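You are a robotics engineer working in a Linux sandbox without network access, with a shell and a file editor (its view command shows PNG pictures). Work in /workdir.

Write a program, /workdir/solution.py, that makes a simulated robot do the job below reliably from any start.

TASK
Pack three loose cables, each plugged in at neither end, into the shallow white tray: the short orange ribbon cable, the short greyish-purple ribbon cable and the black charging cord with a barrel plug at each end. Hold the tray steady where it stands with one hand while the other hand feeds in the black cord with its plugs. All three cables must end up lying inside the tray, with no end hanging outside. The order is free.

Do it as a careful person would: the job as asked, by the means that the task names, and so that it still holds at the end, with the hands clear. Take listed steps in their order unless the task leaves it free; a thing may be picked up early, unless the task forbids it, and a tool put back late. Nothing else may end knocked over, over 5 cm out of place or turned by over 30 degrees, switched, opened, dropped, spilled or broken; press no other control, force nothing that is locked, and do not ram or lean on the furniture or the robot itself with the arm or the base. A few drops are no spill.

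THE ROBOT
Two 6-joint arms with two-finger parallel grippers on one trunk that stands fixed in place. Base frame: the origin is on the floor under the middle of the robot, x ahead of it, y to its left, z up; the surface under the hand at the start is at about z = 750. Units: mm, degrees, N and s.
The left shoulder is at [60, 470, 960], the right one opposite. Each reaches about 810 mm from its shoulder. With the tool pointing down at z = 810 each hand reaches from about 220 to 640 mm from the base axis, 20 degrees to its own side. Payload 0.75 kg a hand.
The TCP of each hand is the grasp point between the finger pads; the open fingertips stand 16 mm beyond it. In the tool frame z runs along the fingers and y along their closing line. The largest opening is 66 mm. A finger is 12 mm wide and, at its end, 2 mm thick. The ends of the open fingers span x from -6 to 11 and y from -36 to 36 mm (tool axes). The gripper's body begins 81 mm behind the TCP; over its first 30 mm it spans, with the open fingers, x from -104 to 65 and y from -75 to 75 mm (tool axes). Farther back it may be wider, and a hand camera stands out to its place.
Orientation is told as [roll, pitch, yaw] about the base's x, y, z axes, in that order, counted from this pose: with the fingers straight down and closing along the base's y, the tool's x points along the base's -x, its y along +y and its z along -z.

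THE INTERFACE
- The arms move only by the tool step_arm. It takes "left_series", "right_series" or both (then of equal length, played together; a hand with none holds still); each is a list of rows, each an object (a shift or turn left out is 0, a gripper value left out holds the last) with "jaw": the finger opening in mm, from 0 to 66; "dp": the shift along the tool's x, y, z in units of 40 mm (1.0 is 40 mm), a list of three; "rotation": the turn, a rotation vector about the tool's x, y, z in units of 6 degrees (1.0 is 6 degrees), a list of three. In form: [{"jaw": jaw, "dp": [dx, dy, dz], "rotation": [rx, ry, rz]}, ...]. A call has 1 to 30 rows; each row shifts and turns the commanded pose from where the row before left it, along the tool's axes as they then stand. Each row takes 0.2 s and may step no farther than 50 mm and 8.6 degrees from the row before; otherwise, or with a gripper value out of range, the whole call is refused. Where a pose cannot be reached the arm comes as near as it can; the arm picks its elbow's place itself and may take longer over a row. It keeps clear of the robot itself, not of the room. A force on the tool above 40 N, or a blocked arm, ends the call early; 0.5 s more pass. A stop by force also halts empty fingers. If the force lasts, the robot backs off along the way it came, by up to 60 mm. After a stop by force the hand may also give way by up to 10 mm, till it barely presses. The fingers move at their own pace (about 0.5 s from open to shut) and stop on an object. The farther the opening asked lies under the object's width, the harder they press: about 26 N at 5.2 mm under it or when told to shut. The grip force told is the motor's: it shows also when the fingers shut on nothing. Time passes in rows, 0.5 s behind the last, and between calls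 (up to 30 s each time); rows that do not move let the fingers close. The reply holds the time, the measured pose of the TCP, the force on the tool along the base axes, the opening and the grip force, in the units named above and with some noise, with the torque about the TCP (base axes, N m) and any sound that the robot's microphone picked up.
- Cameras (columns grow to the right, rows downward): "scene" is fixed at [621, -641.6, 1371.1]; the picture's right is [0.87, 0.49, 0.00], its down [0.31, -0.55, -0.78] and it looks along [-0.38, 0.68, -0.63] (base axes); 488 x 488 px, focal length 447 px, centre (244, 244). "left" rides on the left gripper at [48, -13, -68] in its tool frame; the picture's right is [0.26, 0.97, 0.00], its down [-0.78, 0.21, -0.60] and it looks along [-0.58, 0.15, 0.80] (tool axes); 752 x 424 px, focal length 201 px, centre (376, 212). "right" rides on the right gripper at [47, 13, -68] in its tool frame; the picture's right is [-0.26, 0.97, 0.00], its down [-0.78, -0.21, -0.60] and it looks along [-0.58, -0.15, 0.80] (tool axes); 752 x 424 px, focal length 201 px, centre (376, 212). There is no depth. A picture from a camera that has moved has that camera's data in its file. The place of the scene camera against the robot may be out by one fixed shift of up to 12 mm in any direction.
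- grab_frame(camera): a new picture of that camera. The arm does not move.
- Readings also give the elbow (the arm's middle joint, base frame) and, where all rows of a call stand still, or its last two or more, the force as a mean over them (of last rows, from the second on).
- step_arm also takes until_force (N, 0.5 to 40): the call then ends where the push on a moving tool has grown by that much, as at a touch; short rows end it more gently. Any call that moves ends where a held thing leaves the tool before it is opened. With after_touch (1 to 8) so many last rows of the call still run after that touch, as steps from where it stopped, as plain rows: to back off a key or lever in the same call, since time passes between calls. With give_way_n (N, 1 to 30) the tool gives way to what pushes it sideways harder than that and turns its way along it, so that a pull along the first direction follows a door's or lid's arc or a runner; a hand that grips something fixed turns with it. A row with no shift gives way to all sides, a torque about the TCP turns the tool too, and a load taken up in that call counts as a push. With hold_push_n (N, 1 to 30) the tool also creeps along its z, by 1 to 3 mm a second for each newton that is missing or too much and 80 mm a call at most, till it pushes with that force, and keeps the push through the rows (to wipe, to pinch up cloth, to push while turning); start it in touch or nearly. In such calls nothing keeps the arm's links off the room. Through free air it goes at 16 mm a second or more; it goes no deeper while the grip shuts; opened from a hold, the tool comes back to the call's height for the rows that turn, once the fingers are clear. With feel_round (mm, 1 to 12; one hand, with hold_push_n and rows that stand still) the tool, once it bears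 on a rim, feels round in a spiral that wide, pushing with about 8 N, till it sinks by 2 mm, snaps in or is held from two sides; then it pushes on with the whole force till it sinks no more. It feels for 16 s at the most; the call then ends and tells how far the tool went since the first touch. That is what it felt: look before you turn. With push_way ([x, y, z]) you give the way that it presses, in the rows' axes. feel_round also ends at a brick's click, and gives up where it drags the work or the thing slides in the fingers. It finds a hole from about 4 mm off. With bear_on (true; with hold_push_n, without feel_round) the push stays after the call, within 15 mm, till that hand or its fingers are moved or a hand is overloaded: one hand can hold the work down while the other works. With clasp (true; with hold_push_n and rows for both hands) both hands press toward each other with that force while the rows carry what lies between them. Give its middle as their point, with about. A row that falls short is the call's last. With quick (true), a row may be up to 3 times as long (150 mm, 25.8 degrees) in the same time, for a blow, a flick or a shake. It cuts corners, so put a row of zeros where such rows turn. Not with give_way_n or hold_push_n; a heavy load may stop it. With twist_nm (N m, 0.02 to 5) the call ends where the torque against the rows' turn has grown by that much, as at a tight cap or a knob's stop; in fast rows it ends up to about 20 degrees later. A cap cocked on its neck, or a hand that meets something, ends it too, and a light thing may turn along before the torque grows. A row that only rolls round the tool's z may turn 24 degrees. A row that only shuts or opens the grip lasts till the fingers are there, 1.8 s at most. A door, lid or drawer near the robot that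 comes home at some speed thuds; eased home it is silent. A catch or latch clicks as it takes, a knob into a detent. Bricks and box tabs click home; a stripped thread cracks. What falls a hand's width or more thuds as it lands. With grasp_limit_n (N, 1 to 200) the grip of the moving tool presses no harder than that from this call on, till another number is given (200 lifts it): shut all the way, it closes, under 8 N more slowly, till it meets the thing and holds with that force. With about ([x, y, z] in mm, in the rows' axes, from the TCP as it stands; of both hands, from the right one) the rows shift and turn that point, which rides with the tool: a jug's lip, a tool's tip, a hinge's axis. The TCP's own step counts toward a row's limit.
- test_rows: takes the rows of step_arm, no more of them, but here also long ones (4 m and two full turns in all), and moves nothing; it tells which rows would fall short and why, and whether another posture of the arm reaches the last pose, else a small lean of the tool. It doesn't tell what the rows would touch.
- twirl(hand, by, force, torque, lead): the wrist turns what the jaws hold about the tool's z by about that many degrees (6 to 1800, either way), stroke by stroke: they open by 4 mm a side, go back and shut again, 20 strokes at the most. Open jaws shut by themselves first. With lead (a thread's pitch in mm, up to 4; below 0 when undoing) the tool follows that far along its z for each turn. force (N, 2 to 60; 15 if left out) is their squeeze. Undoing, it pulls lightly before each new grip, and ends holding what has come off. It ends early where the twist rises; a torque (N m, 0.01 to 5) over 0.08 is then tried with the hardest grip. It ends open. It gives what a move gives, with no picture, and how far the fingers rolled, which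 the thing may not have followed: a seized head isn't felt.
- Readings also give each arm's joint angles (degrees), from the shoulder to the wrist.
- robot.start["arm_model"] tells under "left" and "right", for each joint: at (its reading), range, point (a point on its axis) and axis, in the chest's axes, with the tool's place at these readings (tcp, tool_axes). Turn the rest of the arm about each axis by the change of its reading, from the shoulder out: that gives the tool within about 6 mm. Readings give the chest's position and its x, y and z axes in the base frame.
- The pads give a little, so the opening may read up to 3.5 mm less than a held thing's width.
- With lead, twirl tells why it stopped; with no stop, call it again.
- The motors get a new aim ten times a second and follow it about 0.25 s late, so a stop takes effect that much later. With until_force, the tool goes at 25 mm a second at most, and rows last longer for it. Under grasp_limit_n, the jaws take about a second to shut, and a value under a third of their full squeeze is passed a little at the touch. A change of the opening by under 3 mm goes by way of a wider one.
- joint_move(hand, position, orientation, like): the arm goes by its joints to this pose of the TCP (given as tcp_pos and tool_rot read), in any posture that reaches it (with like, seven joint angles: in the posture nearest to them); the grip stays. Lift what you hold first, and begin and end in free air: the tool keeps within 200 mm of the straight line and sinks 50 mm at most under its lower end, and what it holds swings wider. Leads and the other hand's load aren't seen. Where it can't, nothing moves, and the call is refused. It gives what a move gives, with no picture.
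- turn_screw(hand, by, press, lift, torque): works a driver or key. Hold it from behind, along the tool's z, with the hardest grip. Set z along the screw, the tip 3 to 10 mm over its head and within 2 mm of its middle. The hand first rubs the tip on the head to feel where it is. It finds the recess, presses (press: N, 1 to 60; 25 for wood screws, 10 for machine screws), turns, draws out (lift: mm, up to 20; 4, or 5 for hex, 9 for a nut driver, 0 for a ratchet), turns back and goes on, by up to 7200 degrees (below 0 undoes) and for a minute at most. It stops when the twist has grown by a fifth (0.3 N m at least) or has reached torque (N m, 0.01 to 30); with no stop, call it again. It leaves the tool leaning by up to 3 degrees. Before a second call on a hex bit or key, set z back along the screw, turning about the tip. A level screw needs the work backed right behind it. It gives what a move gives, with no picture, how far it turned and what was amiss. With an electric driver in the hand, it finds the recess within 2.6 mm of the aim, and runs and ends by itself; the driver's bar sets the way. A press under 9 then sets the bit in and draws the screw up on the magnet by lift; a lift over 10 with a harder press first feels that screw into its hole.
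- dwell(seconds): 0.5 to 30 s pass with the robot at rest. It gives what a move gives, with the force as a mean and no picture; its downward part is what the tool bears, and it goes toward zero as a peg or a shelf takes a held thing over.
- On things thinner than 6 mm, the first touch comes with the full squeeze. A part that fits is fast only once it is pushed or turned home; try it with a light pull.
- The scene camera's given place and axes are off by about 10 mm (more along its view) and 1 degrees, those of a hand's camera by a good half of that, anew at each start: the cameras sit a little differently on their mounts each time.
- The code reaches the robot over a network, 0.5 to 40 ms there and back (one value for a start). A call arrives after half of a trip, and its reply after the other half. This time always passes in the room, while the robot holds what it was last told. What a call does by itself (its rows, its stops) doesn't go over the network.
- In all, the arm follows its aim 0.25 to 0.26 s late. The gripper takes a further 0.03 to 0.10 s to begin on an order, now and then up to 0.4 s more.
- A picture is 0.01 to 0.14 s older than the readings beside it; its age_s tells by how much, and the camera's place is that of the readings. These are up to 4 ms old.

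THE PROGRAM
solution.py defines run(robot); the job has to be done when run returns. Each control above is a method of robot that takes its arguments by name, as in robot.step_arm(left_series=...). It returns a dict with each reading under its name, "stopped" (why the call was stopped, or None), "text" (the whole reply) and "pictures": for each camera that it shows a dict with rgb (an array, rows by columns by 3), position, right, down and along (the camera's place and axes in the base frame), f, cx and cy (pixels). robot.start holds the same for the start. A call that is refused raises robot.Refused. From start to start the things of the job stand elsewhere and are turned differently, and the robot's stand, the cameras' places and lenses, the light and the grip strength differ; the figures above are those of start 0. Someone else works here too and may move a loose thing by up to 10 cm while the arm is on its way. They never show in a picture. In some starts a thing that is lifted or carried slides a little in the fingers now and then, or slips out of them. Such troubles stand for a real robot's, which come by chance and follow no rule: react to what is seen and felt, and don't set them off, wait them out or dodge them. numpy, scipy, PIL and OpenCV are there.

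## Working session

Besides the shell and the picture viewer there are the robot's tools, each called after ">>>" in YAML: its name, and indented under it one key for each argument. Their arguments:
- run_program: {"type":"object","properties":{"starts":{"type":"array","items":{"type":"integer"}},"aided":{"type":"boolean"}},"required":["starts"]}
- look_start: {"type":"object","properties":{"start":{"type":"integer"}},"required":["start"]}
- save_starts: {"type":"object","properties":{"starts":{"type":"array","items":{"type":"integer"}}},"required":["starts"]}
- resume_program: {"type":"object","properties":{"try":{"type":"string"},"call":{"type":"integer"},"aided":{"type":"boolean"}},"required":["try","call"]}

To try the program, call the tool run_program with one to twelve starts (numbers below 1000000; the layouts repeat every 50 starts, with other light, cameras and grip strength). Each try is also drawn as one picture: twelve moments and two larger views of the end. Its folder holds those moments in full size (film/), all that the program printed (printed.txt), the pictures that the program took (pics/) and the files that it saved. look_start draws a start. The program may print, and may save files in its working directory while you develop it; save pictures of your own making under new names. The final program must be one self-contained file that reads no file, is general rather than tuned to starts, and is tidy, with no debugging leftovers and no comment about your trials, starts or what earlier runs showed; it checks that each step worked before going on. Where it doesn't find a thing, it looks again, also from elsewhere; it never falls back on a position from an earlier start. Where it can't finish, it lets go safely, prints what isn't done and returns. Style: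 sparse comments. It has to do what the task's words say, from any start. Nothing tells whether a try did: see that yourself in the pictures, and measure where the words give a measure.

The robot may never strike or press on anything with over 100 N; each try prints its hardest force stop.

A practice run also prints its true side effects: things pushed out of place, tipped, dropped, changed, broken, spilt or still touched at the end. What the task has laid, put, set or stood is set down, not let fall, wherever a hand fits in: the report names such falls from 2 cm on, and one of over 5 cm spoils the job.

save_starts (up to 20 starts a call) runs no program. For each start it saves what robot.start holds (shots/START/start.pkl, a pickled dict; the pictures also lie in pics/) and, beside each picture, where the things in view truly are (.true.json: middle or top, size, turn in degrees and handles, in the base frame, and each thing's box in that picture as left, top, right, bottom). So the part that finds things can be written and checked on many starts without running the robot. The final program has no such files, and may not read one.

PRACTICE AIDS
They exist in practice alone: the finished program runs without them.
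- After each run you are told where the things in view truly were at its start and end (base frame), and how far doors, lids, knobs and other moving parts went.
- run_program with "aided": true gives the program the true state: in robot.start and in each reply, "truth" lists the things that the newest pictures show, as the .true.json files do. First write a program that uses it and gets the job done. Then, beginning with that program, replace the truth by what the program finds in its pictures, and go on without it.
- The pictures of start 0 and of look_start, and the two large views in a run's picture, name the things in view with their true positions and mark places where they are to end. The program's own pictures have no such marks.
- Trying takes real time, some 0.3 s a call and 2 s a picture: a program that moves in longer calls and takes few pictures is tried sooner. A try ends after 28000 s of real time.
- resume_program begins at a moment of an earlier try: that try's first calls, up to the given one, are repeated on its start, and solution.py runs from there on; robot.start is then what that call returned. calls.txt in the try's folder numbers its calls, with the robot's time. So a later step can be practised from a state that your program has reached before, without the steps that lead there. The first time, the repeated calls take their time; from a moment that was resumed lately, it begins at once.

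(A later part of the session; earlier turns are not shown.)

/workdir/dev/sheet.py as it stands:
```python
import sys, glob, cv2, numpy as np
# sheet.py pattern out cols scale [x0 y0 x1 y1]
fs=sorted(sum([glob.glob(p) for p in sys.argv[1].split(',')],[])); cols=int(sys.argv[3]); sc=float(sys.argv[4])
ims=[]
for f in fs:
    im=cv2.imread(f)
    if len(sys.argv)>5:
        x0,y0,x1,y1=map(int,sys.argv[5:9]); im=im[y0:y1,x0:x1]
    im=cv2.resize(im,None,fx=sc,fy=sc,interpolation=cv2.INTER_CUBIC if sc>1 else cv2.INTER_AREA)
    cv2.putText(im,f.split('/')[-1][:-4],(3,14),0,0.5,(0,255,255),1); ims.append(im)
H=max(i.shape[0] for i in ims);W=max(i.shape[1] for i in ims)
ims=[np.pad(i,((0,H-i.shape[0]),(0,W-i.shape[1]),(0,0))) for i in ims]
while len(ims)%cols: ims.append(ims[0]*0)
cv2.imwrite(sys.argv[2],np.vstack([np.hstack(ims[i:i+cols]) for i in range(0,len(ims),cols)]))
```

```bash
cd /workdir; cat src/60_carry.py src/65_hold.py src/70_job.py
```

```text
def glide(marks):
    """Points and headings in small steps through marks of (point, heading)."""
    marks = np.array([np.r_[p, h] for p, h in marks])
    steps = [marks[:1]]
    for a, b in zip(marks[:-1], marks[1:]):
        n = int(max(norm(b[:3] - a[:3]) / 22, abs(b[3] - a[3]) / 18)) + 1
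        steps.append(a + np.linspace(0, 1, n + 1)[1:, None] * (b - a))
    steps = np.vstack(steps)
    return steps[:, :3], steps[:, 3]


class Carry:
    """A way to pinch a cable at the first mark and take it along the others."""

    def __init__(self, rig, arm, tray, marks, jaw=17.0):
        self.rig, self.arm, self.jaw = rig, arm, jaw
        self.points, headings = glide(marks)
        plans = [rig.plan(arm, self.points, headings + flip, jaw, tray) + (headings + flip,) for flip in (0, 180)]
        self.cost, self.leans, self.yaws = min(plans, key=lambda plan: plan[0])

    def pose(self, i):
        """The fingertips' pose, raised by as much as a leaning finger's corner dips."""
        R = leaning(self.leans[i], self.yaws[i])
        return self.points[i] + UP * max(3 * R[2, 0], -8 * R[2, 0]), R

    def hover(self):
        p, R = self.pose(0)
        over = p - R[:, 2] * max(35, (Tray.RIM + 35 - p[2]) / -R[2, 2])
        self.rig.travel(self.arm, self.rig.joints(self.arm, over, R), jaw=self.jaw, wait=1)

    def sink(self, z):
        """Lowers the fingertips to z, or till they touch."""
        rig, arm = self.rig, self.arm
        for _ in range(12):
            now, goal = arm.pose()[0], arm.goal()[0]
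            if now[2] < z + 0.7 or arm.force[2] > 13 or goal[2] < now[2] - 4.5:
                break
            if not rig.slide(arm, goal - UP * min(now[2] - z + 0.3, 3.0), speed=4, free=False):
                return False
        return True

    def pinch(self):
        rig, arm = self.rig, self.arm
        p, R = self.pose(0)
        return (rig.slide(arm, p - 14 * R[:, 2]) and rig.settle(arm)
                and rig.slide(arm, p - 2.5 * R[:, 2], speed=5, free=False) and self.sink(p[2])
                and rig.jaws(arm, 0) and arm.width > 0.6)

    def take(self, speed=14.0):
        rig, arm = self.rig, self.arm
        arm.bias = np.zeros(6)
        path = [rig.joints(arm, *self.pose(i)) for i in range(1, len(self.points))]
        return rig.play({arm: path}, speed, free=False)

    def set_down(self, z):
        return self.sink(z + self.pose(-1)[0][2] - self.points[-1][2])

    def let_go(self):
        rig, arm = self.rig, self.arm
        rig.jaws(arm, max(12.0, arm.width + 8))
        p, R = arm.goal()
        back = unit(UP - 2 * R[:, 2])
        rig.slide(arm, p + 14 * back, speed=7)
        rig.slide(arm, p + 62 * back, speed=16)


def easiest(options, make, tries=10, enough=4.0):
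    """The best carry among options of (cost, ...), trying the cheapest first."""
    best, total = None, np.inf
    options = sorted(options, key=lambda option: option[0])
    for i, option in enumerate(options[:6 * tries]):
        if option[0] >= total or (best is not None and (i >= tries or best.cost < enough)):
            break
        carry = make(*option[1:])
        if option[0] + carry.cost < total:
            best, total = carry, option[0] + carry.cost
    return best


def hold_poses(tray):
    """Poses that hold the rim, as (cost, point, axes, pinches): a pinch along a wall, or fingers laid across it."""
    poses = []
    for normal in np.vstack([np.eye(2), -np.eye(2)]):
        along = np.array([-normal[1], normal[0]])
        half, out = abs(along @ tray.HALF), tray.yaw + heading(normal)
        for t in np.linspace(-half + 28, half - 28, int(half / 14)):
            place = tray.world(normal * (tray.HALF - tray.WALL / 2) + t * along, tray.RIM)
            for tilt in range(-55, 56, 5):
                for yaw in (out + 90, out - 90):
                    R = leaning(tilt * way(out + 90)[:2], yaw)
                    poses.append((0.0, place - UP * (9 - max(3 * R[2, 0], -8 * R[2, 0])), R, True))
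        for t in (-half + 14, -half + 30, 0, half - 30, half - 14):
            place = tray.world(normal * tray.HALF + t * along, tray.RIM)
            for swing in range(-45, 46, 15):
                for tilt in (42, 48, 54):
                    R = leaning(tilt * way(out + swing)[:2], out + swing + 180)
                    R = R if R[2, 0] < 0 else R * [-1, -1, 1]
                    if t * swing >= 0:
                        poses.append((2.0 + (swing / 60) ** 2, place - R @ [11.5, 0, -12], R, False))
        corner = tray.world((normal + along) * (tray.HALF - 0.3 * tray.ROUND), tray.RIM)
        for swing in range(-15, 106, 15):
            for tilt in (48, 54, 58):
                R = leaning(tilt * way(out + swing)[:2], out + swing + 180)
                R = R if R[2, 0] < 0 else R * [-1, -1, 1]
                poses.append((2.5 + ((swing - 45) / 60) ** 2, corner - R @ [10, 0, -7], R, False))
    return poses


def best_holds(rig, tray):
    """Hold poses for the right hand in the order of the room that they leave the left hand over the tray."""
    poses = hold_poses(tray)
    base, p, R, pinches = map(np.array, zip(*poses))
    q, cost = rig.awkwardness(rig.right, p, R, 10, (np.full((1, 3), 9e3), np.zeros(1)))
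    cost = base + 0.7 * cost
    ring = tray.world([(0, 0), (0, 0), (35, 18), (35, -18), (-35, 18), (-35, -18)], TABLE + 8)
    leans, yaws = LEANS[::5], np.arange(0, 360, 60)
    turns = leaning(np.tile(leans, (len(yaws), 1)), np.repeat(yaws, len(leans)))
    points, turns = np.repeat(ring, len(turns), 0), np.tile(turns, (len(ring), 1, 1))
    holds = []
    for i in np.argsort(cost):
        if np.isinf(cost[i]) or (holds and cost[i] > min(h[0] for h in holds)):
            break
        room = rig.awkwardness(rig.left, points, turns, 12, rig.obstacle(rig.left, q[i]))[1]
        room = (room.reshape(-1, len(leans)) + (norm(leans) / 35) ** 2).min(1).clip(max=6).mean()
        holds.append((cost[i] + room, p[i], R[i], pinches[i]))
    return [h[1:] for h in sorted(holds, key=lambda h: h[0])]


FLOOR = TABLE + 2
CARRY = TABLE + 44


class Cable:
    def __init__(self, name, kind, length, bend):
        self.name, self.kind, self.length, self.bend = name, kind, length, bend
        self.points = None


def woodiness(view):
    r, g, b = np.moveaxis(view.rgb, -1, 0)
    return ((r > g) & (r > 1.12 * b) & (r > 40)).astype(np.float32)


def with_ends(points, reach):
    """The points, carried on straight and level beyond both ends."""
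    t = np.arange(STRIDE, reach + 1, STRIDE)[:, None]
    k = min(3, len(points) - 1)
    first, last = (p[0] + t * way(heading(p[0] - p[k])) for p in (points, points[::-1]))
    return np.vstack([first[::-1], points, last])


def pinch_spots(points, others, jaw=17.0):
    """Each point's heading and the cost of other strands that fingers would meet there."""
    n = np.arange(len(points))
    headings = heading(points[np.minimum(n + 2, n[-1])] - points[np.maximum(n - 2, 0)])
    costs = np.zeros(len(points))
    for strands, price in ((points, 0.5), (others, 2.0)):
        d = strands - points[:, None]
        along, across = (np.abs((d * way(headings + a)[:, None]).sum(-1)) for a in (0, 90))
        met = np.clip((13 - along) / 4, 0, 1) * np.clip((jaw / 2 + 9 - across) / 4, 0, 1) * (d[..., 2] > -9)
        if strands is points:
            met = met * (np.abs(n[:, None] - n) > 4)
        costs += price * met.max(1, initial=0)
    return headings, costs


def plug_of(points):
    """Where to pinch the plug at the first point, and its heading."""
    return (points[2] + points[3]) / 2, heading(points[0] - points[5])


class Job:
    def __init__(self, robot):
        self.rig = Rig(robot)
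        self.left, self.right = self.rig.arms
        self.cord = Cable('the black cord', darkness, 428, 32)
        self.orange = Cable('the orange ribbon', orangeness, 140, 40)
        self.purple = Cable('the purple ribbon', purpleness, 140, 40)
        self.cables = [self.cord, self.orange, self.purple]
        self.tray = None
        self.holding = False

    def take_stock(self, views):
        self.ground = Grid((120, -600), (680, 880), 4.0)
        total, weight = fuse(views, [v.masked(woodiness(v)) for v in views], self.ground, TABLE)
        self.wood = total / (weight + 1e-5)
        self.tray = find_tray(views)
        for cable in self.cables:
            self.trace(cable, views, (180, -540), (660, 580), 2.0)

    def wood_at(self, points, wood=None):
        cells = self.ground.cells(points)
        return ndimage.map_coordinates(self.wood if wood is None else wood, [cells[..., 1], cells[..., 0]], order=1)

    def trace(self, cable, views, low, high, step=1.5):
        """Finds a cable within a box; False if too little of it shows."""
        field = Field(views, cable.kind, low, high, step, 36 if step > 1.5 else 54, self.tray)
        near_wood = cv2.dilate(self.wood, disc(12))
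        found = traces(field, 1.12 * cable.length, cable.bend, 0.24, where=lambda p: self.wood_at(p, near_wood) > 0.8)
        if not found or len(found[0][1]) * STRIDE < 0.5 * cable.length:
            return False
        cable.points = found[0][1]
        return True

    def look(self, arm, centre, radius, cables):
        far = radius > 125
        views = watch(self.rig, arm, centre, radius, 3 + far, (280, 340) if far else (210, 270))
        return [self.trace(c, views, centre[:2] - radius - 70, centre[:2] + radius + 70) for c in cables]

    def others(self, cable):
        return np.vstack([with_ends(c.points, 20 if c is not self.cord else 8) for c in self.cables if c is not cable])

    def park(self, arm):
        side = arm.side
        self.rig.travel(arm, self.rig.joints(arm, np.array([340, side * 330 + 50, 930.0]), rpy(0, 0, -side * 20)))

    def level_under(self, point):
        """How deep the fingertips go to pinch a cable at this point."""
        ground = FLOOR if self.tray.outside(point) < 0 else TABLE
        return at_height(point, ground if point[2] < ground + 9 else point[2] - 7)

    def move(self, carry, down_to):
        if carry is None:
            raise Trouble('no way to carry')
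        carry.hover()
        done = carry.pinch() and carry.take() and carry.arm.width > 0.6 and carry.set_down(down_to)
        carry.let_go()
        return done

    def stow(self, ribbon):
        """Lays a ribbon in the tray in the shape that it has."""
        tray, points = self.tray, ribbon.points
        shape, others = with_ends(points, 22), self.others(ribbon)
        headings, costs = pinch_spots(points, others)
        places = tray.world([(x, y) for x in range(-48, 49, 8) for y in range(-24, 25, 8)])
        taken = cKDTree(others[:, :2])
        options = []
        for i in range(2, len(points) - 2, 2):
            hang = (norm(shape - points[i]).max() / 60) ** 2 + ((i - len(points) / 2) * STRIDE / 50) ** 2
            for spin in range(-150, 181, 30):
                laid = (shape - points[i]) @ turn(np.radians(spin) * UP).T + places[:, None]
                margin = -tray.outside(laid).max(1)
                crowd = np.maximum(0, 1 - taken.query(laid[..., :2])[0] / 20).mean(1)
                fit = np.maximum(0, (22 - margin) / 9) ** 2 + 3 * crowd
                options.append((costs[i] + hang + fit.min() + abs(spin) / 300, i, spin, places[fit.argmin()]))

        def make(i, spin, place):
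            p, h = self.level_under(points[i]), headings[i]
            return Carry(self.rig, self.left, tray, [(p, h), (at_height(p, CARRY), h), (at_height(place, CARRY), h + spin),
                                                     (at_height(place, FLOOR + 8), h + spin)])
        return self.move(easiest(options, make), FLOOR + 1.5)

    def is_in(self, points):
        return self.tray.outside(points).max() < -2

    def pack_ribbon(self, ribbon):
        for _ in range(4):
            self.stow(ribbon)
            if self.look(self.left, self.tray.centre, 95, [ribbon])[0] and self.is_in(ribbon.points):
                return

    def lanes(self):
        """Ways on bare table past the tray to its left, as (cost, corners)."""
        tray = self.tray
        outline = tray.sides(2, TABLE)
        (near, right, _), (far, left, _) = outline.min(0), outline.max(0)
        bare = cv2.erode(self.wood, disc(3))
        lanes = []
        for gap in (20, 28, 36, 46):
            for x in (near - gap, far + gap):
                for end in (230, 260, 290, 320, 350):
                    corners = np.array([(x, right - 30, 0), (x, left + 20, 0), (end, left + 170, 0),
                                        (end, tray.centre[1] + 440, 0)]) + (TABLE + 12) * UP
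                    line = resample(corners, 10)
                    cost = (20 * (1 - self.wood_at(line, bare)).mean() + (46 - gap) / 15 + abs(end - x) / 100
                            + max(0, 215 - x) / 10)
                    lanes.append((cost, corners))
        return sorted(lanes, key=lambda lane: lane[0])

    def along(self, points, corners):
        """Marks that lead the plug at the first point through corners."""
        p, h = plug_of(points)
        p = self.level_under(p)
        marks = [(p, h), (at_height(p, max(p[2], corners[0][2])), h)]
        for a, b in zip([marks[-1][0]] + list(corners[:-1]), corners):
            h += wrap(heading(b - a) - h)
            marks += [(a + (b - a) * min(0.9, 45 / norm(b - a)), h), (b, h)]
        return marks

    def bring_round(self):
        """Drags the cord round the tray to the left hand's side."""
        options = []
        for points in (self.cord.points, self.cord.points[::-1]):
            for cost, corners in self.lanes()[:4]:
                marks = self.along(points, corners)
                turning = np.ptp([h for _, h in marks])
                options.append((cost + norm(points[0] - corners[0]) / 150 + turning / 200, marks))
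        carry = easiest(options, lambda marks: Carry(self.rig, self.left, self.tray, marks), enough=8)
        if carry is None:
            return False
        self.park(self.right)
        self.move(carry, TABLE + 1.5)
        return True

    def hand_over(self):
        """The right hand drags a plug to where the left hand reaches it."""
        entry = self.lanes()[0][1][0]
        options = []
        for points in (self.cord.points, self.cord.points[::-1]):
            for x in (300, 350, 400):
                spot = np.array([x, min(entry[1] - 20, 0), TABLE + 10])
                options.append((norm(points[0] - spot) / 150 + abs(x - entry[0]) / 200, self.along(points, [spot])))
        self.park(self.left)
        self.move(easiest(options, lambda marks: Carry(self.rig, self.right, self.tray, marks)), TABLE + 1.5)

    def hold(self):
        rig, arm = self.rig, self.right
        self.park(self.left)
        p, R, pinches = best_holds(rig, self.tray)[0]
        back = unit(UP - R[:, 2])
        rig.travel(arm, rig.joints(arm, p + 50 * back, R), jaw=22 if pinches else 0)
        rig.slide(arm, p + 16 * UP) and rig.settle(arm) and rig.slide(arm, p, speed=5, free=False)
        if pinches:
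            rig.jaws(arm, 0)
        rig.slide(arm, arm.goal()[0] - (1.5 if pinches else 4) * UP, speed=4, free=False)
        self.holding = True

    def unhold(self):
        rig, arm = self.rig, self.right
        rig.jaws(arm, 18)
        p, R = arm.goal()
        rig.slide(arm, p + 20 * UP, speed=7)
        rig.slide(arm, p + 70 * unit(UP - R[:, 2]), speed=16)
        self.holding = False

    def wind_in(self, tail, loose):
        """Rolls the tail, which begins with a plug, into a loop in the tray."""
        tray = self.tray
        p, h = plug_of(tail)
        p = self.level_under(p)
        line = heading(tray.centre - tail[-1])
        headings = np.unwrap(heading(tail[:-3] - tail[3:])[::-1], period=360)
        curl = wrap(headings[0] - line) + headings[-1] - headings[0]
        slack = run_length(tail)[-1] - norm(tail[-1] - tray.centre) + 30
        slack = 170 if loose else slack
        wanted, radius = np.clip(np.degrees(slack / 28), 60, 400), np.clip(slack / 8, 12, 26)
        options = []
        for sense in (1, -1):
            for total in np.clip(wanted - sense * curl, 0, 325) * np.array([1, 0.88, 0.75, 0.6, 0.4]):
                for beyond in (70, 35, 0) if loose else (0,):
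                    cost = abs(wanted - sense * curl - total) / 40 + loose * (70 - beyond) / 50
                    options.append((cost, sense, total, beyond))

        def make(sense, total, beyond):
            start = p + radius * way(h + sense * 90)
            marks = [(p, h), (at_height(p, CARRY), h)]
            if loose:
                start = tray.centre + beyond * way(line)
            for t in np.linspace(0, 1, 13):
                a = h + sense * total * t
                hub = start + (tray.centre - start) * min(1, t / 0.85)
                marks.append((at_height(hub + radius * way(a - sense * 90), CARRY - 12 * t ** 3), a))
            marks.append((at_height(marks[-1][0], FLOOR + 12), marks[-1][1]))
            return Carry(self.rig, self.left, tray, marks)
        return self.move(easiest(options, make, enough=8), FLOOR + 3)
```

```bash
cd /workdir; cat dev/dump.py dev/e10.py dev/mk.sh; ls runs/012_start0 runs/012_start0/* | head -100
```

```text
import pickle, time
np.set_printoptions(precision=1, suppress=True, linewidth=200)
def dump(name, rig, views, **extra):
    out=[]
    for v in views:
        d={k:x for k,x in v.__dict__.items() if k in ('K','q','jaw','other_q','other_jaw','on_tool')}
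        d['rgb']=v.rgb.astype(np.uint8); d['hand']=v.arm.hand; out.append(d)
    st=dict(rig.robot.start); st['pictures']={c:{k:x for k,x in p.items() if k!='rgb'} for c,p in st['pictures'].items()}
    pickle.dump(dict(start=st,views=out,cal=[(a.offset,a.mount) for a in rig.arms],**extra),open(name,'wb'))
def load(name):
    D=pickle.load(open(name,'rb'))
    class R: start=D['start']
    rig=Rig(R)
    for a,(o,m) in zip(rig.arms,D['cal']): a.offset,a.mount=o,m
    V=[]
    for d in D['views']:
        v=View.__new__(View); v.__dict__.update(d); v.rgb=v.rgb.astype(np.float32)
        v.arm=rig.left if d['hand']=='left' else rig.right; v.other=rig.other(v.arm)
        v.place(v.arm.offset,v.arm.mount); v.mask_arms(); V.append(v)
    return rig,V,D
import os
def quick_start(robot):
    n=int(os.getcwd().split('start')[-1].split('_')[0]); f=f'/workdir/cal/{n}.pkl'
    rig=Rig(robot)
    if not os.path.exists(f): dump(f,rig,survey(rig))
    r2,V,D=load(f)
    for a,(o,m) in zip(rig.arms,D['cal']): a.offset,a.mount=o,m
    return n,rig,V[:16]
def mosaic(V,g,z=753):
    st=0;W=0
    for v in V:
        f=np.dstack([v.flatten(v.masked(v.rgb[...,k]),g,z) for k in range(3)])
        d=g.points(z)-v.eye; w=((-d[...,2]/norm(d))**6/norm(d)**2*np.isfinite(f[...,0]))**3
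        st=st+np.nan_to_num(f)*w[...,None];W=W+w
    return np.ascontiguousarray((st/(W[...,None]+1e-40))[:,:,::-1].astype(np.uint8))
COUNT=[0]
def show(V,c,r,paths=(),tray=None,text='',marks=None,z=756):
    g=Grid(np.array(c[:2])-r,np.array(c[:2])+r,r/200); im=mosaic(V,g,z)
    def px(p): x,y=g.cells(p); return int(round(399-y)),int(round(399-x))
    im=np.ascontiguousarray(im[:400,:400].transpose(1,0,2)[::-1,::-1])
    if tray is not None:
        for p in tray.sides(-2.5,750): cv2.circle(im,px(p),0,(255,0,255),-1)
    for P,col in zip(paths,((0,255,0),(255,255,0),(0,0,255))):
        if P is None: continue
        for p in P[::2]: cv2.circle(im,px(p),1,col,-1)
        for p in P[::10]: cv2.putText(im,'%d'%(p[2]-750),(px(p)[0]+5,px(p)[1]),0,0.4,(0,255,255),1)
    if marks is not None:
        for p,h in zip(*marks): cv2.arrowedLine(im,px(p),px(p+8*way(h)),(255,0,0),1,tipLength=0.3)
    cv2.putText(im,text,(3,392),0,0.45,(255,255,255),1)
    cv2.imwrite('m%02d.png'%COUNT[0],im); COUNT[0]+=1
_send=Rig.send
def _logged(self,rows,**o):
    ok=_send(self,rows,**o)
    with open('moves.txt','a') as f:
        for a in rows:
            p=a.pose()[0]; g=a.goal()[0]
            print(a.hand[0],len(rows[a]),'goal',g,'err',p-g,'qerr',np.degrees(a.q-a.aim),'push',np.degrees(a.push),'F',a.force,'w',a.width,'' if ok else 'STOP',file=f)
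    return ok
Rig.send=_logged
LAST={}
_watch=watch
def watch(rig,arm,target,radius,*a,**k):
    V=_watch(rig,arm,target,radius,*a,**k); LAST['V']=V; LAST['c']=target; LAST['r']=radius
    dump('v%02d.pkl'%COUNT[0],rig,V,c=target,r=radius,tray=None if 'job' not in LAST or LAST['job'].tray is None else (*LAST['job'].tray.centre[:2],LAST['job'].tray.yaw)); return V
def devjob():
    _look=Job.look
    def look(self,arm,centre,radius,cables):
        LAST['job']=self
        r=_look(self,arm,centre,radius,cables)
        show(LAST['V'],centre,radius+30,[c.points if c in cables else None for c in self.cables],self.tray,str(r)+str([len(c.points)*4 for c in cables if c.points is not None])); return r
    Job.look=look
    _move=Job.move
    def move(self,carry,*a,**k):
        if carry is not None: print('carry',carry.arm.hand,'cost %.1f'%carry.cost,carry.points[0],carry.points[-1],'yaw %.0f %.0f'%(carry.yaws[0],carry.yaws[-1]),carry.leans[0],carry.leans[-1],end=' ')
        r=_move(self,carry,*a,**k); print(r,'t=%.0f'%time.process_time()); return r
    Job.move=move
    _take=Carry.take
    def take(self,*a,**k):
        w=self.arm.width; r=_take(self,*a,**k); print('w',w,self.arm.width,end=' '); return r
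    Carry.take=take
def run(robot):
    devjob(); n,rig,V=quick_start(robot); job=Job(robot); job.rig=rig; job.left,job.right=rig.arms
    job.take_stock(V); tray=job.tray
    job.park(job.right)
    job.pack_ribbon(job.purple); job.pack_ribbon(job.orange)
    if not job.bring_round():
        job.hand_over(); job.look(job.right,job.cord.points.mean(0)*.5+np.array([170,-75,375]),190,[job.cord]); job.bring_round()
    job.look(job.left,tray.centre+[-40,220,0],230,[job.cord])
    job.hold()
    P=job.cord.points
    if norm(P[0]-tray.centre)>norm(P[-1]-tray.centre): P=P[::-1]
    job.wind_in(P[:60],True); robot.grab_frame(camera='scene')
    job.look(job.left,tray.centre+[-20,120,0],170,[job.cord])
    P=job.cord.points
    if norm(P[0]-tray.centre)<norm(P[-1]-tray.centre): P=P[::-1]
    job.wind_in(P[:np.argmax(tray.outside(P)<0)+1],False); robot.grab_frame(camera='scene')
    job.look(job.left,tray.centre,100,job.cables)
    job.unhold()
#!/bin/bash
# mk.sh dev/eN.py
cd /workdir; cat src/[1-8]*.py dev/dump.py "$@" > solution.py; python -c "import solution"
runs/012_start0/calls.txt
runs/012_start0/film.png
runs/012_start0/m00.png
runs/012_start0/m01.png
runs/012_start0/m02.png
runs/012_start0/m03.png
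runs/012_start0/m04.png
runs/012_start0/m05.png
runs/012_start0/m06.png
runs/012_start0/m07.png
runs/012_start0/moves.txt
runs/012_start0/printed.txt
runs/012_start0/solution.py
runs/012_start0/v00.pkl
runs/012_start0/v01.pkl
runs/012_start0/v02.pkl
runs/012_start0/v03.pkl
runs/012_start0/v04.pkl
runs/012_start0/v05.pkl
runs/012_start0/v06.pkl
runs/012_start0/v07.pkl

runs/012_start0:
calls.txt
film
film.png
m00.png
m01.png
m02.png
m03.png
m04.png
m05.png
m06.png
m07.png
moves.txt
pics
printed.txt
solution.py
v00.pkl
v01.pkl
v02.pkl
v03.pkl
v04.pkl
v05.pkl
v06.pkl
v07.pkl

runs/012_start0/film:
00_0s.png
01_32s.png
02_54s.png
03_75s.png
04_96s.png
05_124s.png
06_150s.png
07_180s.png
08_214s.png
09_266s.png
10_319s.png
11_353s.png

runs/012_start0/pics:
000_left.json
000_left.png
000_right.json
000_right.png
000_scene.json
000_scene.png
015_left.json
015_left.png
019_left.json
019_left.png
022_left.json
022_left.png
035_left.json
035_left.png
039_left.json
039_left.png
041_left.json
041_left.png
054_left.json
054_left.png
056_left.json
056_left.png
060_left.json
060_left.png
073_left.json
073_left.png
076_left.json
076_left.png
080_left.json
080_left.png
100_left.json
100_left.png
102_left.json
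102_left.png
104_left.json
104_left.png
124_right.json
124_right.png
```

```bash
cd /workdir; cat runs/012_start0/printed.txt; cat runs/012_start28/printed.txt; grep -n " w " runs/012_start28/moves.txt | cut -c1-220 | head -40; python dev/sheet.py 'runs/012_start0/m*.png' v/s.png 4 1.0
```

```text
carry left cost 0.0 [388.  387.8 759.1] [361.8 111.9 760. ] yaw -82 -82 [0. 0.] [0. 0.] False t=21
carry left cost 0.0 [388.  387.8 759.1] [361.8 111.9 760. ] yaw -82 -82 [0. 0.] [0. 0.] False t=25
carry left cost 0.0 [388.  387.8 759.1] [361.8 111.9 760. ] yaw -82 -82 [0. 0.] [0. 0.] False t=27
carry left cost 0.0 [388.  387.8 759.1] [361.8 111.9 760. ] yaw -82 -82 [0. 0.] [0. 0.] False t=30
carry left cost 0.3 [330.4 -15.7 750. ] [318.7 113.7 760. ] yaw 57 57 [0. 7.] [0. 7.] w 0.9 0.9 True t=34
carry right cost 0.0 [ 445.6 -186.1  750. ] [300.  -11.6 760. ] yaw 162 130 [0. 0.] [0. 0.] w 4.9 5.2 True t=36
carry left cost 8.3 [301.4 -11.1 750. ] [290.  566.6 762. ] yaw 299 270 [0. 0.] [7. 0.] w 5.1 5.1 True t=45
carry left cost 4.1 [467.3 452.4 756.6] [319. 144. 764.] yaw 291 395 [0. 0.] [0. 7.] stopped: stopped in row 1 (left hand): the force on the tool passed its limit at 40 N (the readings are from after the stop); the commanded pose is now the measured one
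False t=57
Traceback (most recent call last):
  File "solution.py", line 1396, in run
    job.wind_in(P[:np.argmax(tray.outside(P)<0)+1],False); robot.grab_frame(camera='scene')
    ~~~~~~~~~~~^^^^^^^^^^^^^^^^^^^^^^^^^^^^^^^^^^^^^^^^^^
  File "solution.py", line 1272, in wind_in
    p, h = plug_of(tail)
           ~~~~~~~^^^^^^
  File "solution.py", line 1102, in plug_of
    return (points[2] + points[3]) / 2, heading(points[0] - points[5])
            ~~~~~~^^^
IndexError: index 2 is out of bounds for axis 0 with size 1
carry left cost 0.0 [391.7 428.9 750. ] [397.4 259.7 760. ] yaw 83 23 [0. 0.] [0. 0.] False t=22
carry left cost 0.0 [368.6 440.1 750. ] [348.9 291.  760. ] yaw 17 17 [0. 0.] [0. 0.] False t=24
carry left cost 0.0 [529.5 421.4 785.4] [341.3 266.9 760. ] yaw 12 12 [0. 0.] [0. 0.] False t=27
carry left cost 0.0 [533.9 429.4 782.4] [389.  283.6 760. ] yaw 11 11 [0. 0.] [0. 0.] False t=31
carry left cost 0.0 [331.4  35.7 750. ] [348.8 299.  760. ] yaw -133 -163 [0. 0.] [0. 0.] w 1.0 1.0 True t=35
carry left cost 8.7 [ 416.1 -101.3  750. ] [290.  723.5 762. ] yaw 160 270 [-21.  21.] [0. 0.] w 5.1 5.0 True t=44
carry left cost 2.5 [501.2 450.2 787.7] [371.7 302.6 764. ] yaw 23 26 [0. 0.] [7. 7.] False t=50
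carry left cost 1.8 [466.  221.2 750. ] [380.3 271.5 764. ] yaw -89 -4 [  0. -21.] [7. 0.] False t=54
1:r 11 goal [ 340. -280.  930.] err [0.5 0.  2.6] qerr [-0.4 -0.4 -0.   0.6 -0.  -0.5] push [-0.2 -1.1  0.6  0.2 -0.3 -0.2] F [12.   7.9  0.2] w 66.1 
2:l 18 goal [391.7 428.9 805. ] err [-0.7 -1.5  0.8] qerr [ 0.  -0.2  0.   0.6  0.2 -0.4] push [-0.2  0.5  0.6 -0.2 -0.3  0.2] F [ 4.8 -1.5  6.9] w 16.6 
3:l 6 goal [391.7 428.9 764. ] err [ 0.1 -0.4  0.5] qerr [-0.  -0.1 -0.   0.3  0.   0.2] push [-0.2  0.5  0.6 -0.2 -0.4  0.2] F [ 5.3 -0.6  7.3] w 16.6 
4:l 5 goal [391.7 428.9 752.5] err [-0.2 -0.3  1.3] qerr [-0.  -0.3  0.1  0.2  0.2  0.4] push [-0.2  0.6  0.6 -0.1 -0.4  0.2] F [ 5.3 -1.3  5.9] w 16.6 
5:l 3 goal [391.7 428.9 749.5] err [-0.5 -1.2  0.8] qerr [ 0.  -0.2  0.2  0.5 -0.1 -0.2] push [-0.2  0.6  0.6 -0.1 -0.4  0.2] F [ 3.9 -0.1  5.3] w 16.6 
6:l 3 goal [391.7 428.9 749.5] err [-0.8 -1.1  0.3] qerr [ 0.  -0.2  0.2  0.5 -0.1 -0.2] push [-0.2  0.6  0.6 -0.1 -0.4  0.2] F [-0.7  0.2  7.2] w 0.0 
7:l 3 goal [391.7 428.9 749.5] err [-1.  -0.8  0.5] qerr [-0.  -0.2  0.3  0.5 -0.1 -0.3] push [-0.2  0.6  0.6 -0.1 -0.4  0.2] F [-2.5  0.9 -0.3] w 12.0 
8:l 5 goal [391.7 428.9 763.5] err [-3.7 -0.4 -1.3] qerr [-0.   0.1  0.3  0.4  0.3 -0.4] push [-0.2 -1.1  0.1 -0.2  0.2  0.2] F [-1.1  0.3 -9.1] w 12.0 
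9:l 6 goal [391.7 428.9 811.5] err [-0.6 -0.7  0. ] qerr [-0.2 -0.1  0.2  0.8 -0.1 -0.3] push [-0.2 -1.1 -0.4 -0.2  0.1  0.3] F [ -3.5  -1.1 -11. ] w 12.0 
10:l 10 goal [329.6 384.4 907.7] err [-0.6 -0.6  1.1] qerr [-0.3 -0.2  0.2  0.7  0.2 -0.9] push [-0.2 -0.9  0.6  0.2  0.2 -0.2] F [13.2 -0.8 -1.4] w 0.0 
11:l 17 goal [396.  264.  885.9] err [0.5 0.7 2.2] qerr [ 0.1 -0.2  0.  -0.5  0.2  0.5] push [ 0.2  0.4 -0.5 -0.4  0.1  0.4] F [-12.2  12.3  -1.9] w 0.0 
12:l 14 goal [482.2 379.6 883.2] err [ 0.6 -0.8  0.2] qerr [ 0.   0.1 -0.1  0.2 -0.  -0.2] push [-0.1  0.3 -0.5  0.   0.1  0. ] F [-21.2  -0.5  -0.1] w 0.0 
13:l 12 goal [368.6 440.1 805. ] err [ 0.5 -0.4  0. ] qerr [-0.2 -0.   0.   0.5 -0.2 -0.6] push [ 0.2 -0.9  0.5 -0.2 -0.4  0. ] F [14.5 -0.5 -4.9] w 16.9 
14:l 6 goal [368.6 440.1 764. ] err [-0.7 -1.   0.7] qerr [ 0.1 -0.2  0.2  0.2 -0.  -0.4] push [ 0.2  0.7  0.5 -0.2 -0.4  0. ] F [ 4.9 -0.4  6.5] w 16.9 
15:l 5 goal [368.6 440.1 752.5] err [-0.9 -1.5  0.4] qerr [ 0.3 -0.1  0.1 -0.   0.1  0.1] push [ 0.2  0.7  0.4 -0.2 -0.4  0. ] F [2.9 0.5 6.9] w 16.9 
16:l 3 goal [368.6 440.1 749.5] err [-0.7 -1.3  0.3] qerr [ 0.2 -0.1  0.2  0.1 -0.1 -0.2] push [ 0.2  0.7  0.4 -0.2 -0.4  0. ] F [ 2.1 -0.1  6.2] w 16.9 
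17:l 3 goal [368.6 440.1 749.5] err [-1.2  0.3  0.3] qerr [ 0.1 -0.2  0.2 -0.2  0.1 -0.1] push [ 0.2  0.7  0.4 -0.2 -0.4  0. ] F [-1.3  0.8  8.4] w 0.0 
18:l 3 goal [368.6 440.1 749.5] err [-1.2  0.5  0.5] qerr [ 0.1 -0.2  0.1 -0.4  0.2 -0. ] push [ 0.2  0.7  0.4 -0.2 -0.4  0. ] F [-2.2  1.   1.3] w 12.0 
19:l 5 goal [368.6 440.1 763.5] err [-2.2 -1.9 -1.3] qerr [ 0.1  0.1  0.2  0.6 -0.1 -0.7] push [ 0.2 -0.9 -0.1 -0.2  0.1  0. ] F [-1.7  0.5 -9.4] w 12.0 
20:l 6 goal [368.6 440.1 811.5] err [-0.3 -2.7  0.1] qerr [ 0.2 -0.1  0.2  0.7 -0.2 -0.8] push [ 0.2 -1.  -0.4 -0.2  0.1  0. ] F [-3.7 -1.8 -9.6] w 12.0 
21:l 15 goal [385.1 396.3 907.9] err [-1.5 -1.   0.1] qerr [ 0.  -0.   0.2  0.2  0.2  0.1] push [-0.1 -1.  -0.5  0.   0.2  0.2] F [-0.6 -1.6 -9.3] w 0.0 
22:l 34 goal [343.  149.7 883.6] err [1.2 1.1 2.5] qerr [ 0.1 -0.2  0.1 -0.7  0.2  0.3] push [ 0.2  0.4 -0.5 -0.4  0.1  0. ] F [-8.9 20.1  0.1] w 0.0 
23:l 10 goal [423.5 217.4 928.8] err [ 0.6 -0.4  2.3] qerr [ 0.1 -0.5  0.3 -0.3 -0.4  0.1] push [-0.1 -1.9 -0.6  0.  -0.4 -0.1] F [-0.5 -0.5 -6.4] w 0.0 
24:l 20 goal [529.5 421.4 820.4] err [ 0.6 -1.2  4.7] qerr [-0.1 -0.7  0.2  0.5 -0.  -0.2] push [-0.2 -1.5  0.4  0.1 -0.4  0.2] F [13.9 -1.5 -0.7] w 17.1 
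25:l 4 goal [529.5 421.4 799.4] err [-0.5 -0.4  0. ] qerr [-0.1 -0.1  0.3  0.5 -0.2  0.1] push [-0.1  0.5  0.4  0.  -0.3  0.2] F [4.1 0.  5.2] w 17.1 
26:l 5 goal [529.5 421.4 787.9] err [-0.4 -0.4 -0.6] qerr [-0.1  0.   0.1  0.5 -0.1  0.1] push [-0.1  0.6  0.3  0.  -0.3  0.2] F [1.1 0.  5.2] w 17.1 
27:l 3 goal [529.5 421.4 785.7] err [-0.1 -0.5  0.5] qerr [-0.1 -0.1  0.1  0.4 -0.1  0.2] push [-0.1  0.6  0.3  0.  -0.3  0.2] F [ 5.6 -1.   5.3] w 17.1 
28:l 3 goal [529.5 421.4 784.6] err [-0.4 -0.2  0.5] qerr [-0.1 -0.1  0.1  0.5  0.   0.1] push [-0.1  0.6  0.3  0.  -0.3  0.2] F [3.9 0.8 4.9] w 17.1 
29:l 3 goal [529.5 421.4 784.6] err [-1.5 -0.4 -1. ] qerr [-0.1  0.1  0.1  0.5  0.1  0.1] push [-0.1  0.6  0.3  0.  -0.3  0.2] F [-10.3   1.8   3.7] w 0.1 
30:l 3 goal [529.5 421.4 784.6] err [-1.7 -0.  -1.1] qerr [-0.1  0.1  0.1  0.4  0.1  0.2] push [-0.1  0.6  0.3  0.  -0.3  0.2] F [-2.3  0.  -1. ] w 12.0 
31:l 5 goal [529.5 421.4 798.6] err [ 0.9 -0.4 -0.2] qerr [-0.1  0.1 -0.   0.4 -0.2  0.1] push [-0.1 -1.5 -0.7 -0.   0.   0.2] F [ 1.  -0.3 -7.7] w 12.0 
32:l 6 goal [529.5 421.4 846.6] err [-0.4 -0.1 -1.1] qerr [-0.2 -0.   0.2  0.4 -0.3 -0.1] push [-0.1 -1.5 -0.7 -0.   0.1  0.2] F [-3.8  0.2 -9.1] w 12.0 
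33:l 15 goal [388.3 396.3 907.8] err [-0.2 -1.   0.4] qerr [-0.   0.2 -0.2  0.2  0.4  0. ] push [-0.1 -0.9  0.3  0.   0.2  0.2] F [14.5  0.6 -2.8] w 0.0 
34:l 34 goal [339.9 149.9 882.8] err [ 0.9 -1.3  2. ] qerr [ 0.1  0.1 -0.5 -0.3  0.3  0.2] push [ 0.2  0.5 -0.8 -0.2  0.1 -0.1] F [-9.3 19.1 -0.2] w 0.0 
35:l 10 goal [420.5 216.2 929.1] err [1.3 0.2 2.7] qerr [ 0.1 -0.3 -0.  -0.5 -0.1  0. ] push [-0.1 -1.8 -0.6  0.  -0.3 -0.2] F [-0.4 -0.9 -5.6] w 0.0 
36:l 20 goal [533.9 429.4 817.4] err [-0.3 -2.1 -0.1] qerr [ 0.1  0.  -0.   0.5  0.  -0. ] push [-0.2  0.5  0.4  0.2 -0.3  0.2] F [ 5.5 -0.8  4.9] w 16.8 
37:l 4 goal [533.9 429.4 796.4] err [-0.8 -1.1  0.2] qerr [-0.1 -0.1  0.2  0.5 -0.   0.1] push [-0.2  0.5  0.4  0.  -0.3  0.2] F [ 5.4 -0.6  5.7] w 16.8 
38:l 5 goal [533.9 429.4 784.9] err [-0.3 -0.4 -0.4] qerr [-0.1  0.   0.1  0.5 -0.1  0.1] push [-0.2  0.6  0.4  0.  -0.3  0.2] F [-3.4  0.5  5. ] w 16.8 
39:l 3 goal [533.9 429.4 782.6] err [-0.3 -0.1  0.3] qerr [-0.2 -0.  -0.   0.5  0.2  0. ] push [-0.2  0.6  0.4  0.  -0.3  0.2] F [1.8 0.5 5.9] w 16.8 
40:l 3 goal [533.9 429.4 782.6] err [-0.6 -0.9 -0.9] qerr [-0.2  0.1  0.1  0.8 -0.1  0. ] push [-0.2  0.6  0.4  0.  -0.3  0.2] F [ 4.2 -1.4  5.3] w 0.0 
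```

View /workdir/v/s.png

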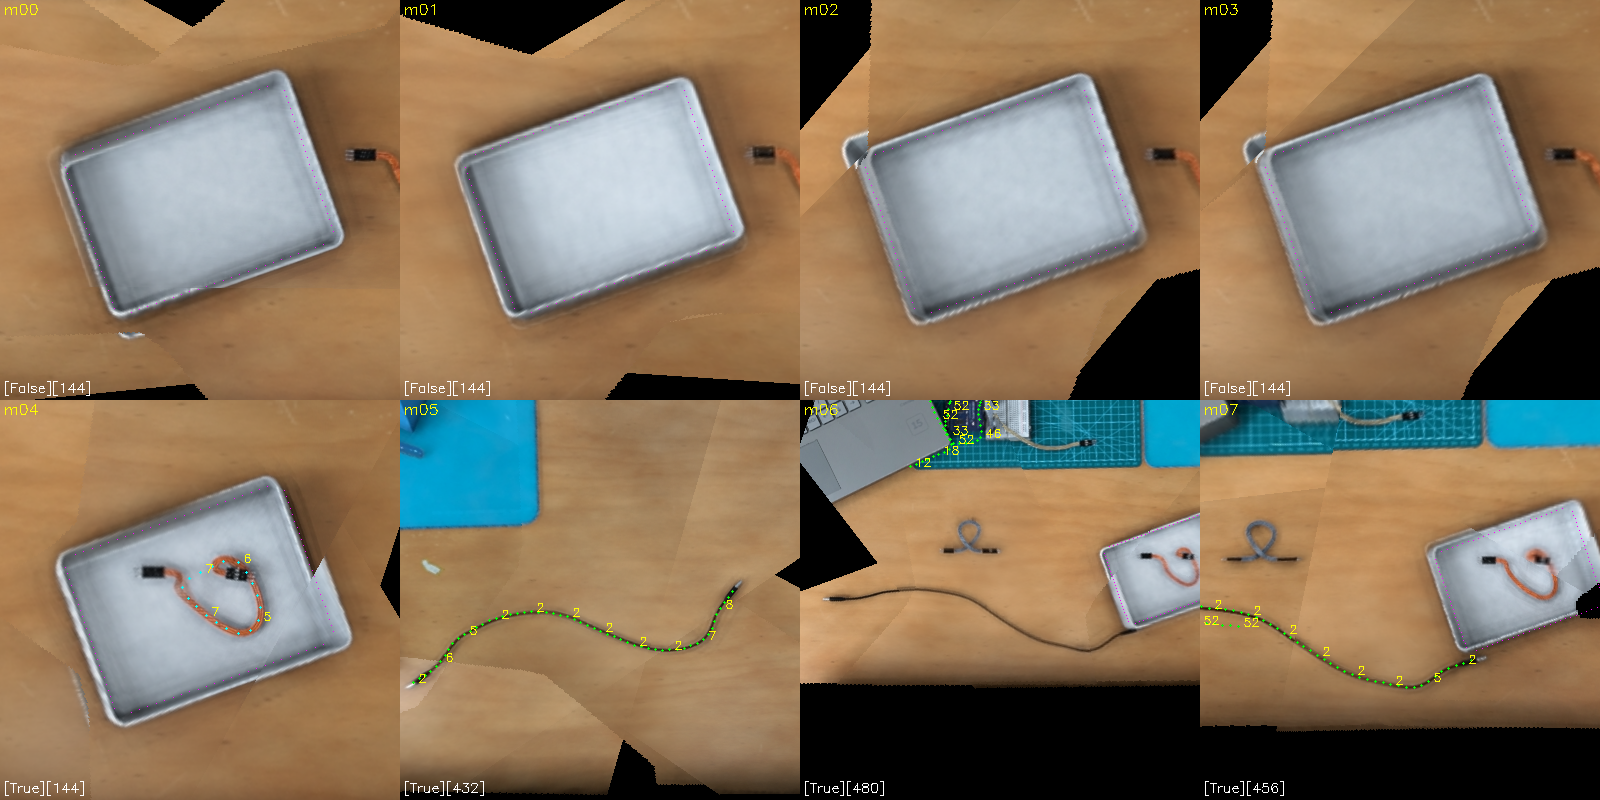

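View /workdir/runs/012_start0/film.png

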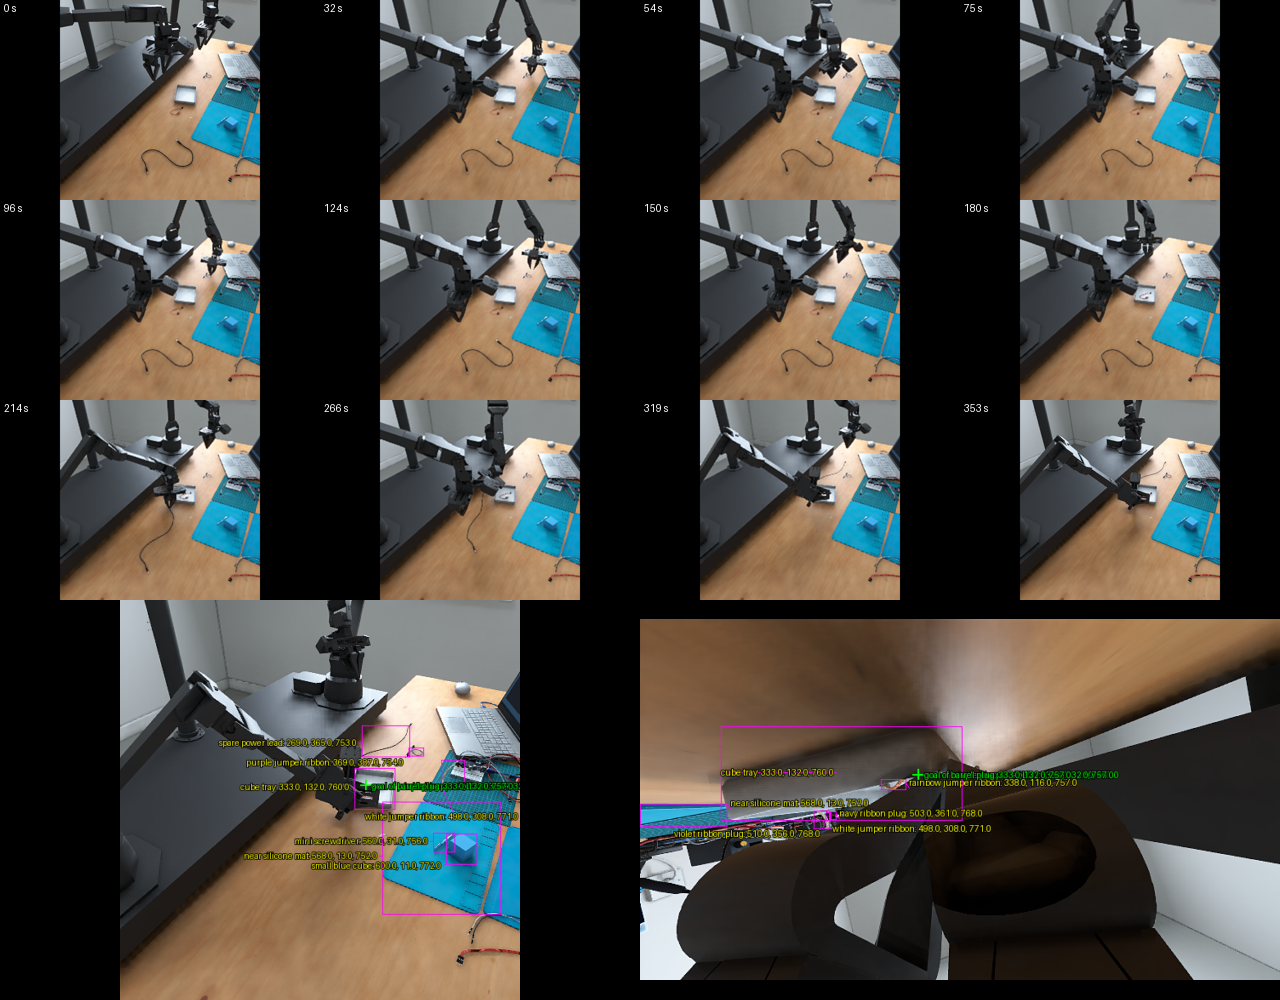

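```bash
cd /workdir; python dev/sheet.py 'runs/012_start28/m*.png' v/s.png 4 1.0; cat runs/012_start28/calls.txt | head -30 | cut -c1-200; tail -5 runs/012_start28/calls.txt | cut -c1-200; ls runs/012_start28/pics | head -30
```

```text
1 21.8 s step_arm
2 27.4 s step_arm
3 29.2 s step_arm
4 30.8 s step_arm
5 31.9 s step_arm
6 33.3 s step_arm
7 35.1 s step_arm
8 36.6 s step_arm
9 38.4 s step_arm
10 41.1 s step_arm
11 41.1 s grab_frame
12 45.2 s step_arm
13 45.2 s grab_frame
14 48.6 s step_arm
15 48.7 s grab_frame
16 53.9 s step_arm
17 55.6 s step_arm
18 57.2 s step_arm
19 58.4 s step_arm
20 59.7 s step_arm
21 61.9 s step_arm
22 63.5 s step_arm
23 65.3 s step_arm
24 68.9 s step_arm
25 69.0 s grab_frame
26 75.7 s step_arm
27 77.0 s step_arm
28 77.1 s grab_frame
29 79.7 s step_arm
30 79.7 s grab_frame
150 340.7 s step_arm
151 340.8 s grab_frame
152 346.8 s step_arm
153 348.4 s step_arm
154 350.1 s step_arm
000_left.json
000_left.png
000_right.json
000_right.png
000_scene.json
000_scene.png
015_left.json
015_left.png
018_left.json
018_left.png
020_left.json
020_left.png
033_left.json
033_left.png
037_left.json
037_left.png
039_left.json
039_left.png
053_left.json
053_left.png
057_left.json
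057_left.png
059_left.json
059_left.png
071_left.json
071_left.png
075_left.json
075_left.png
077_left.json
077_left.png
```

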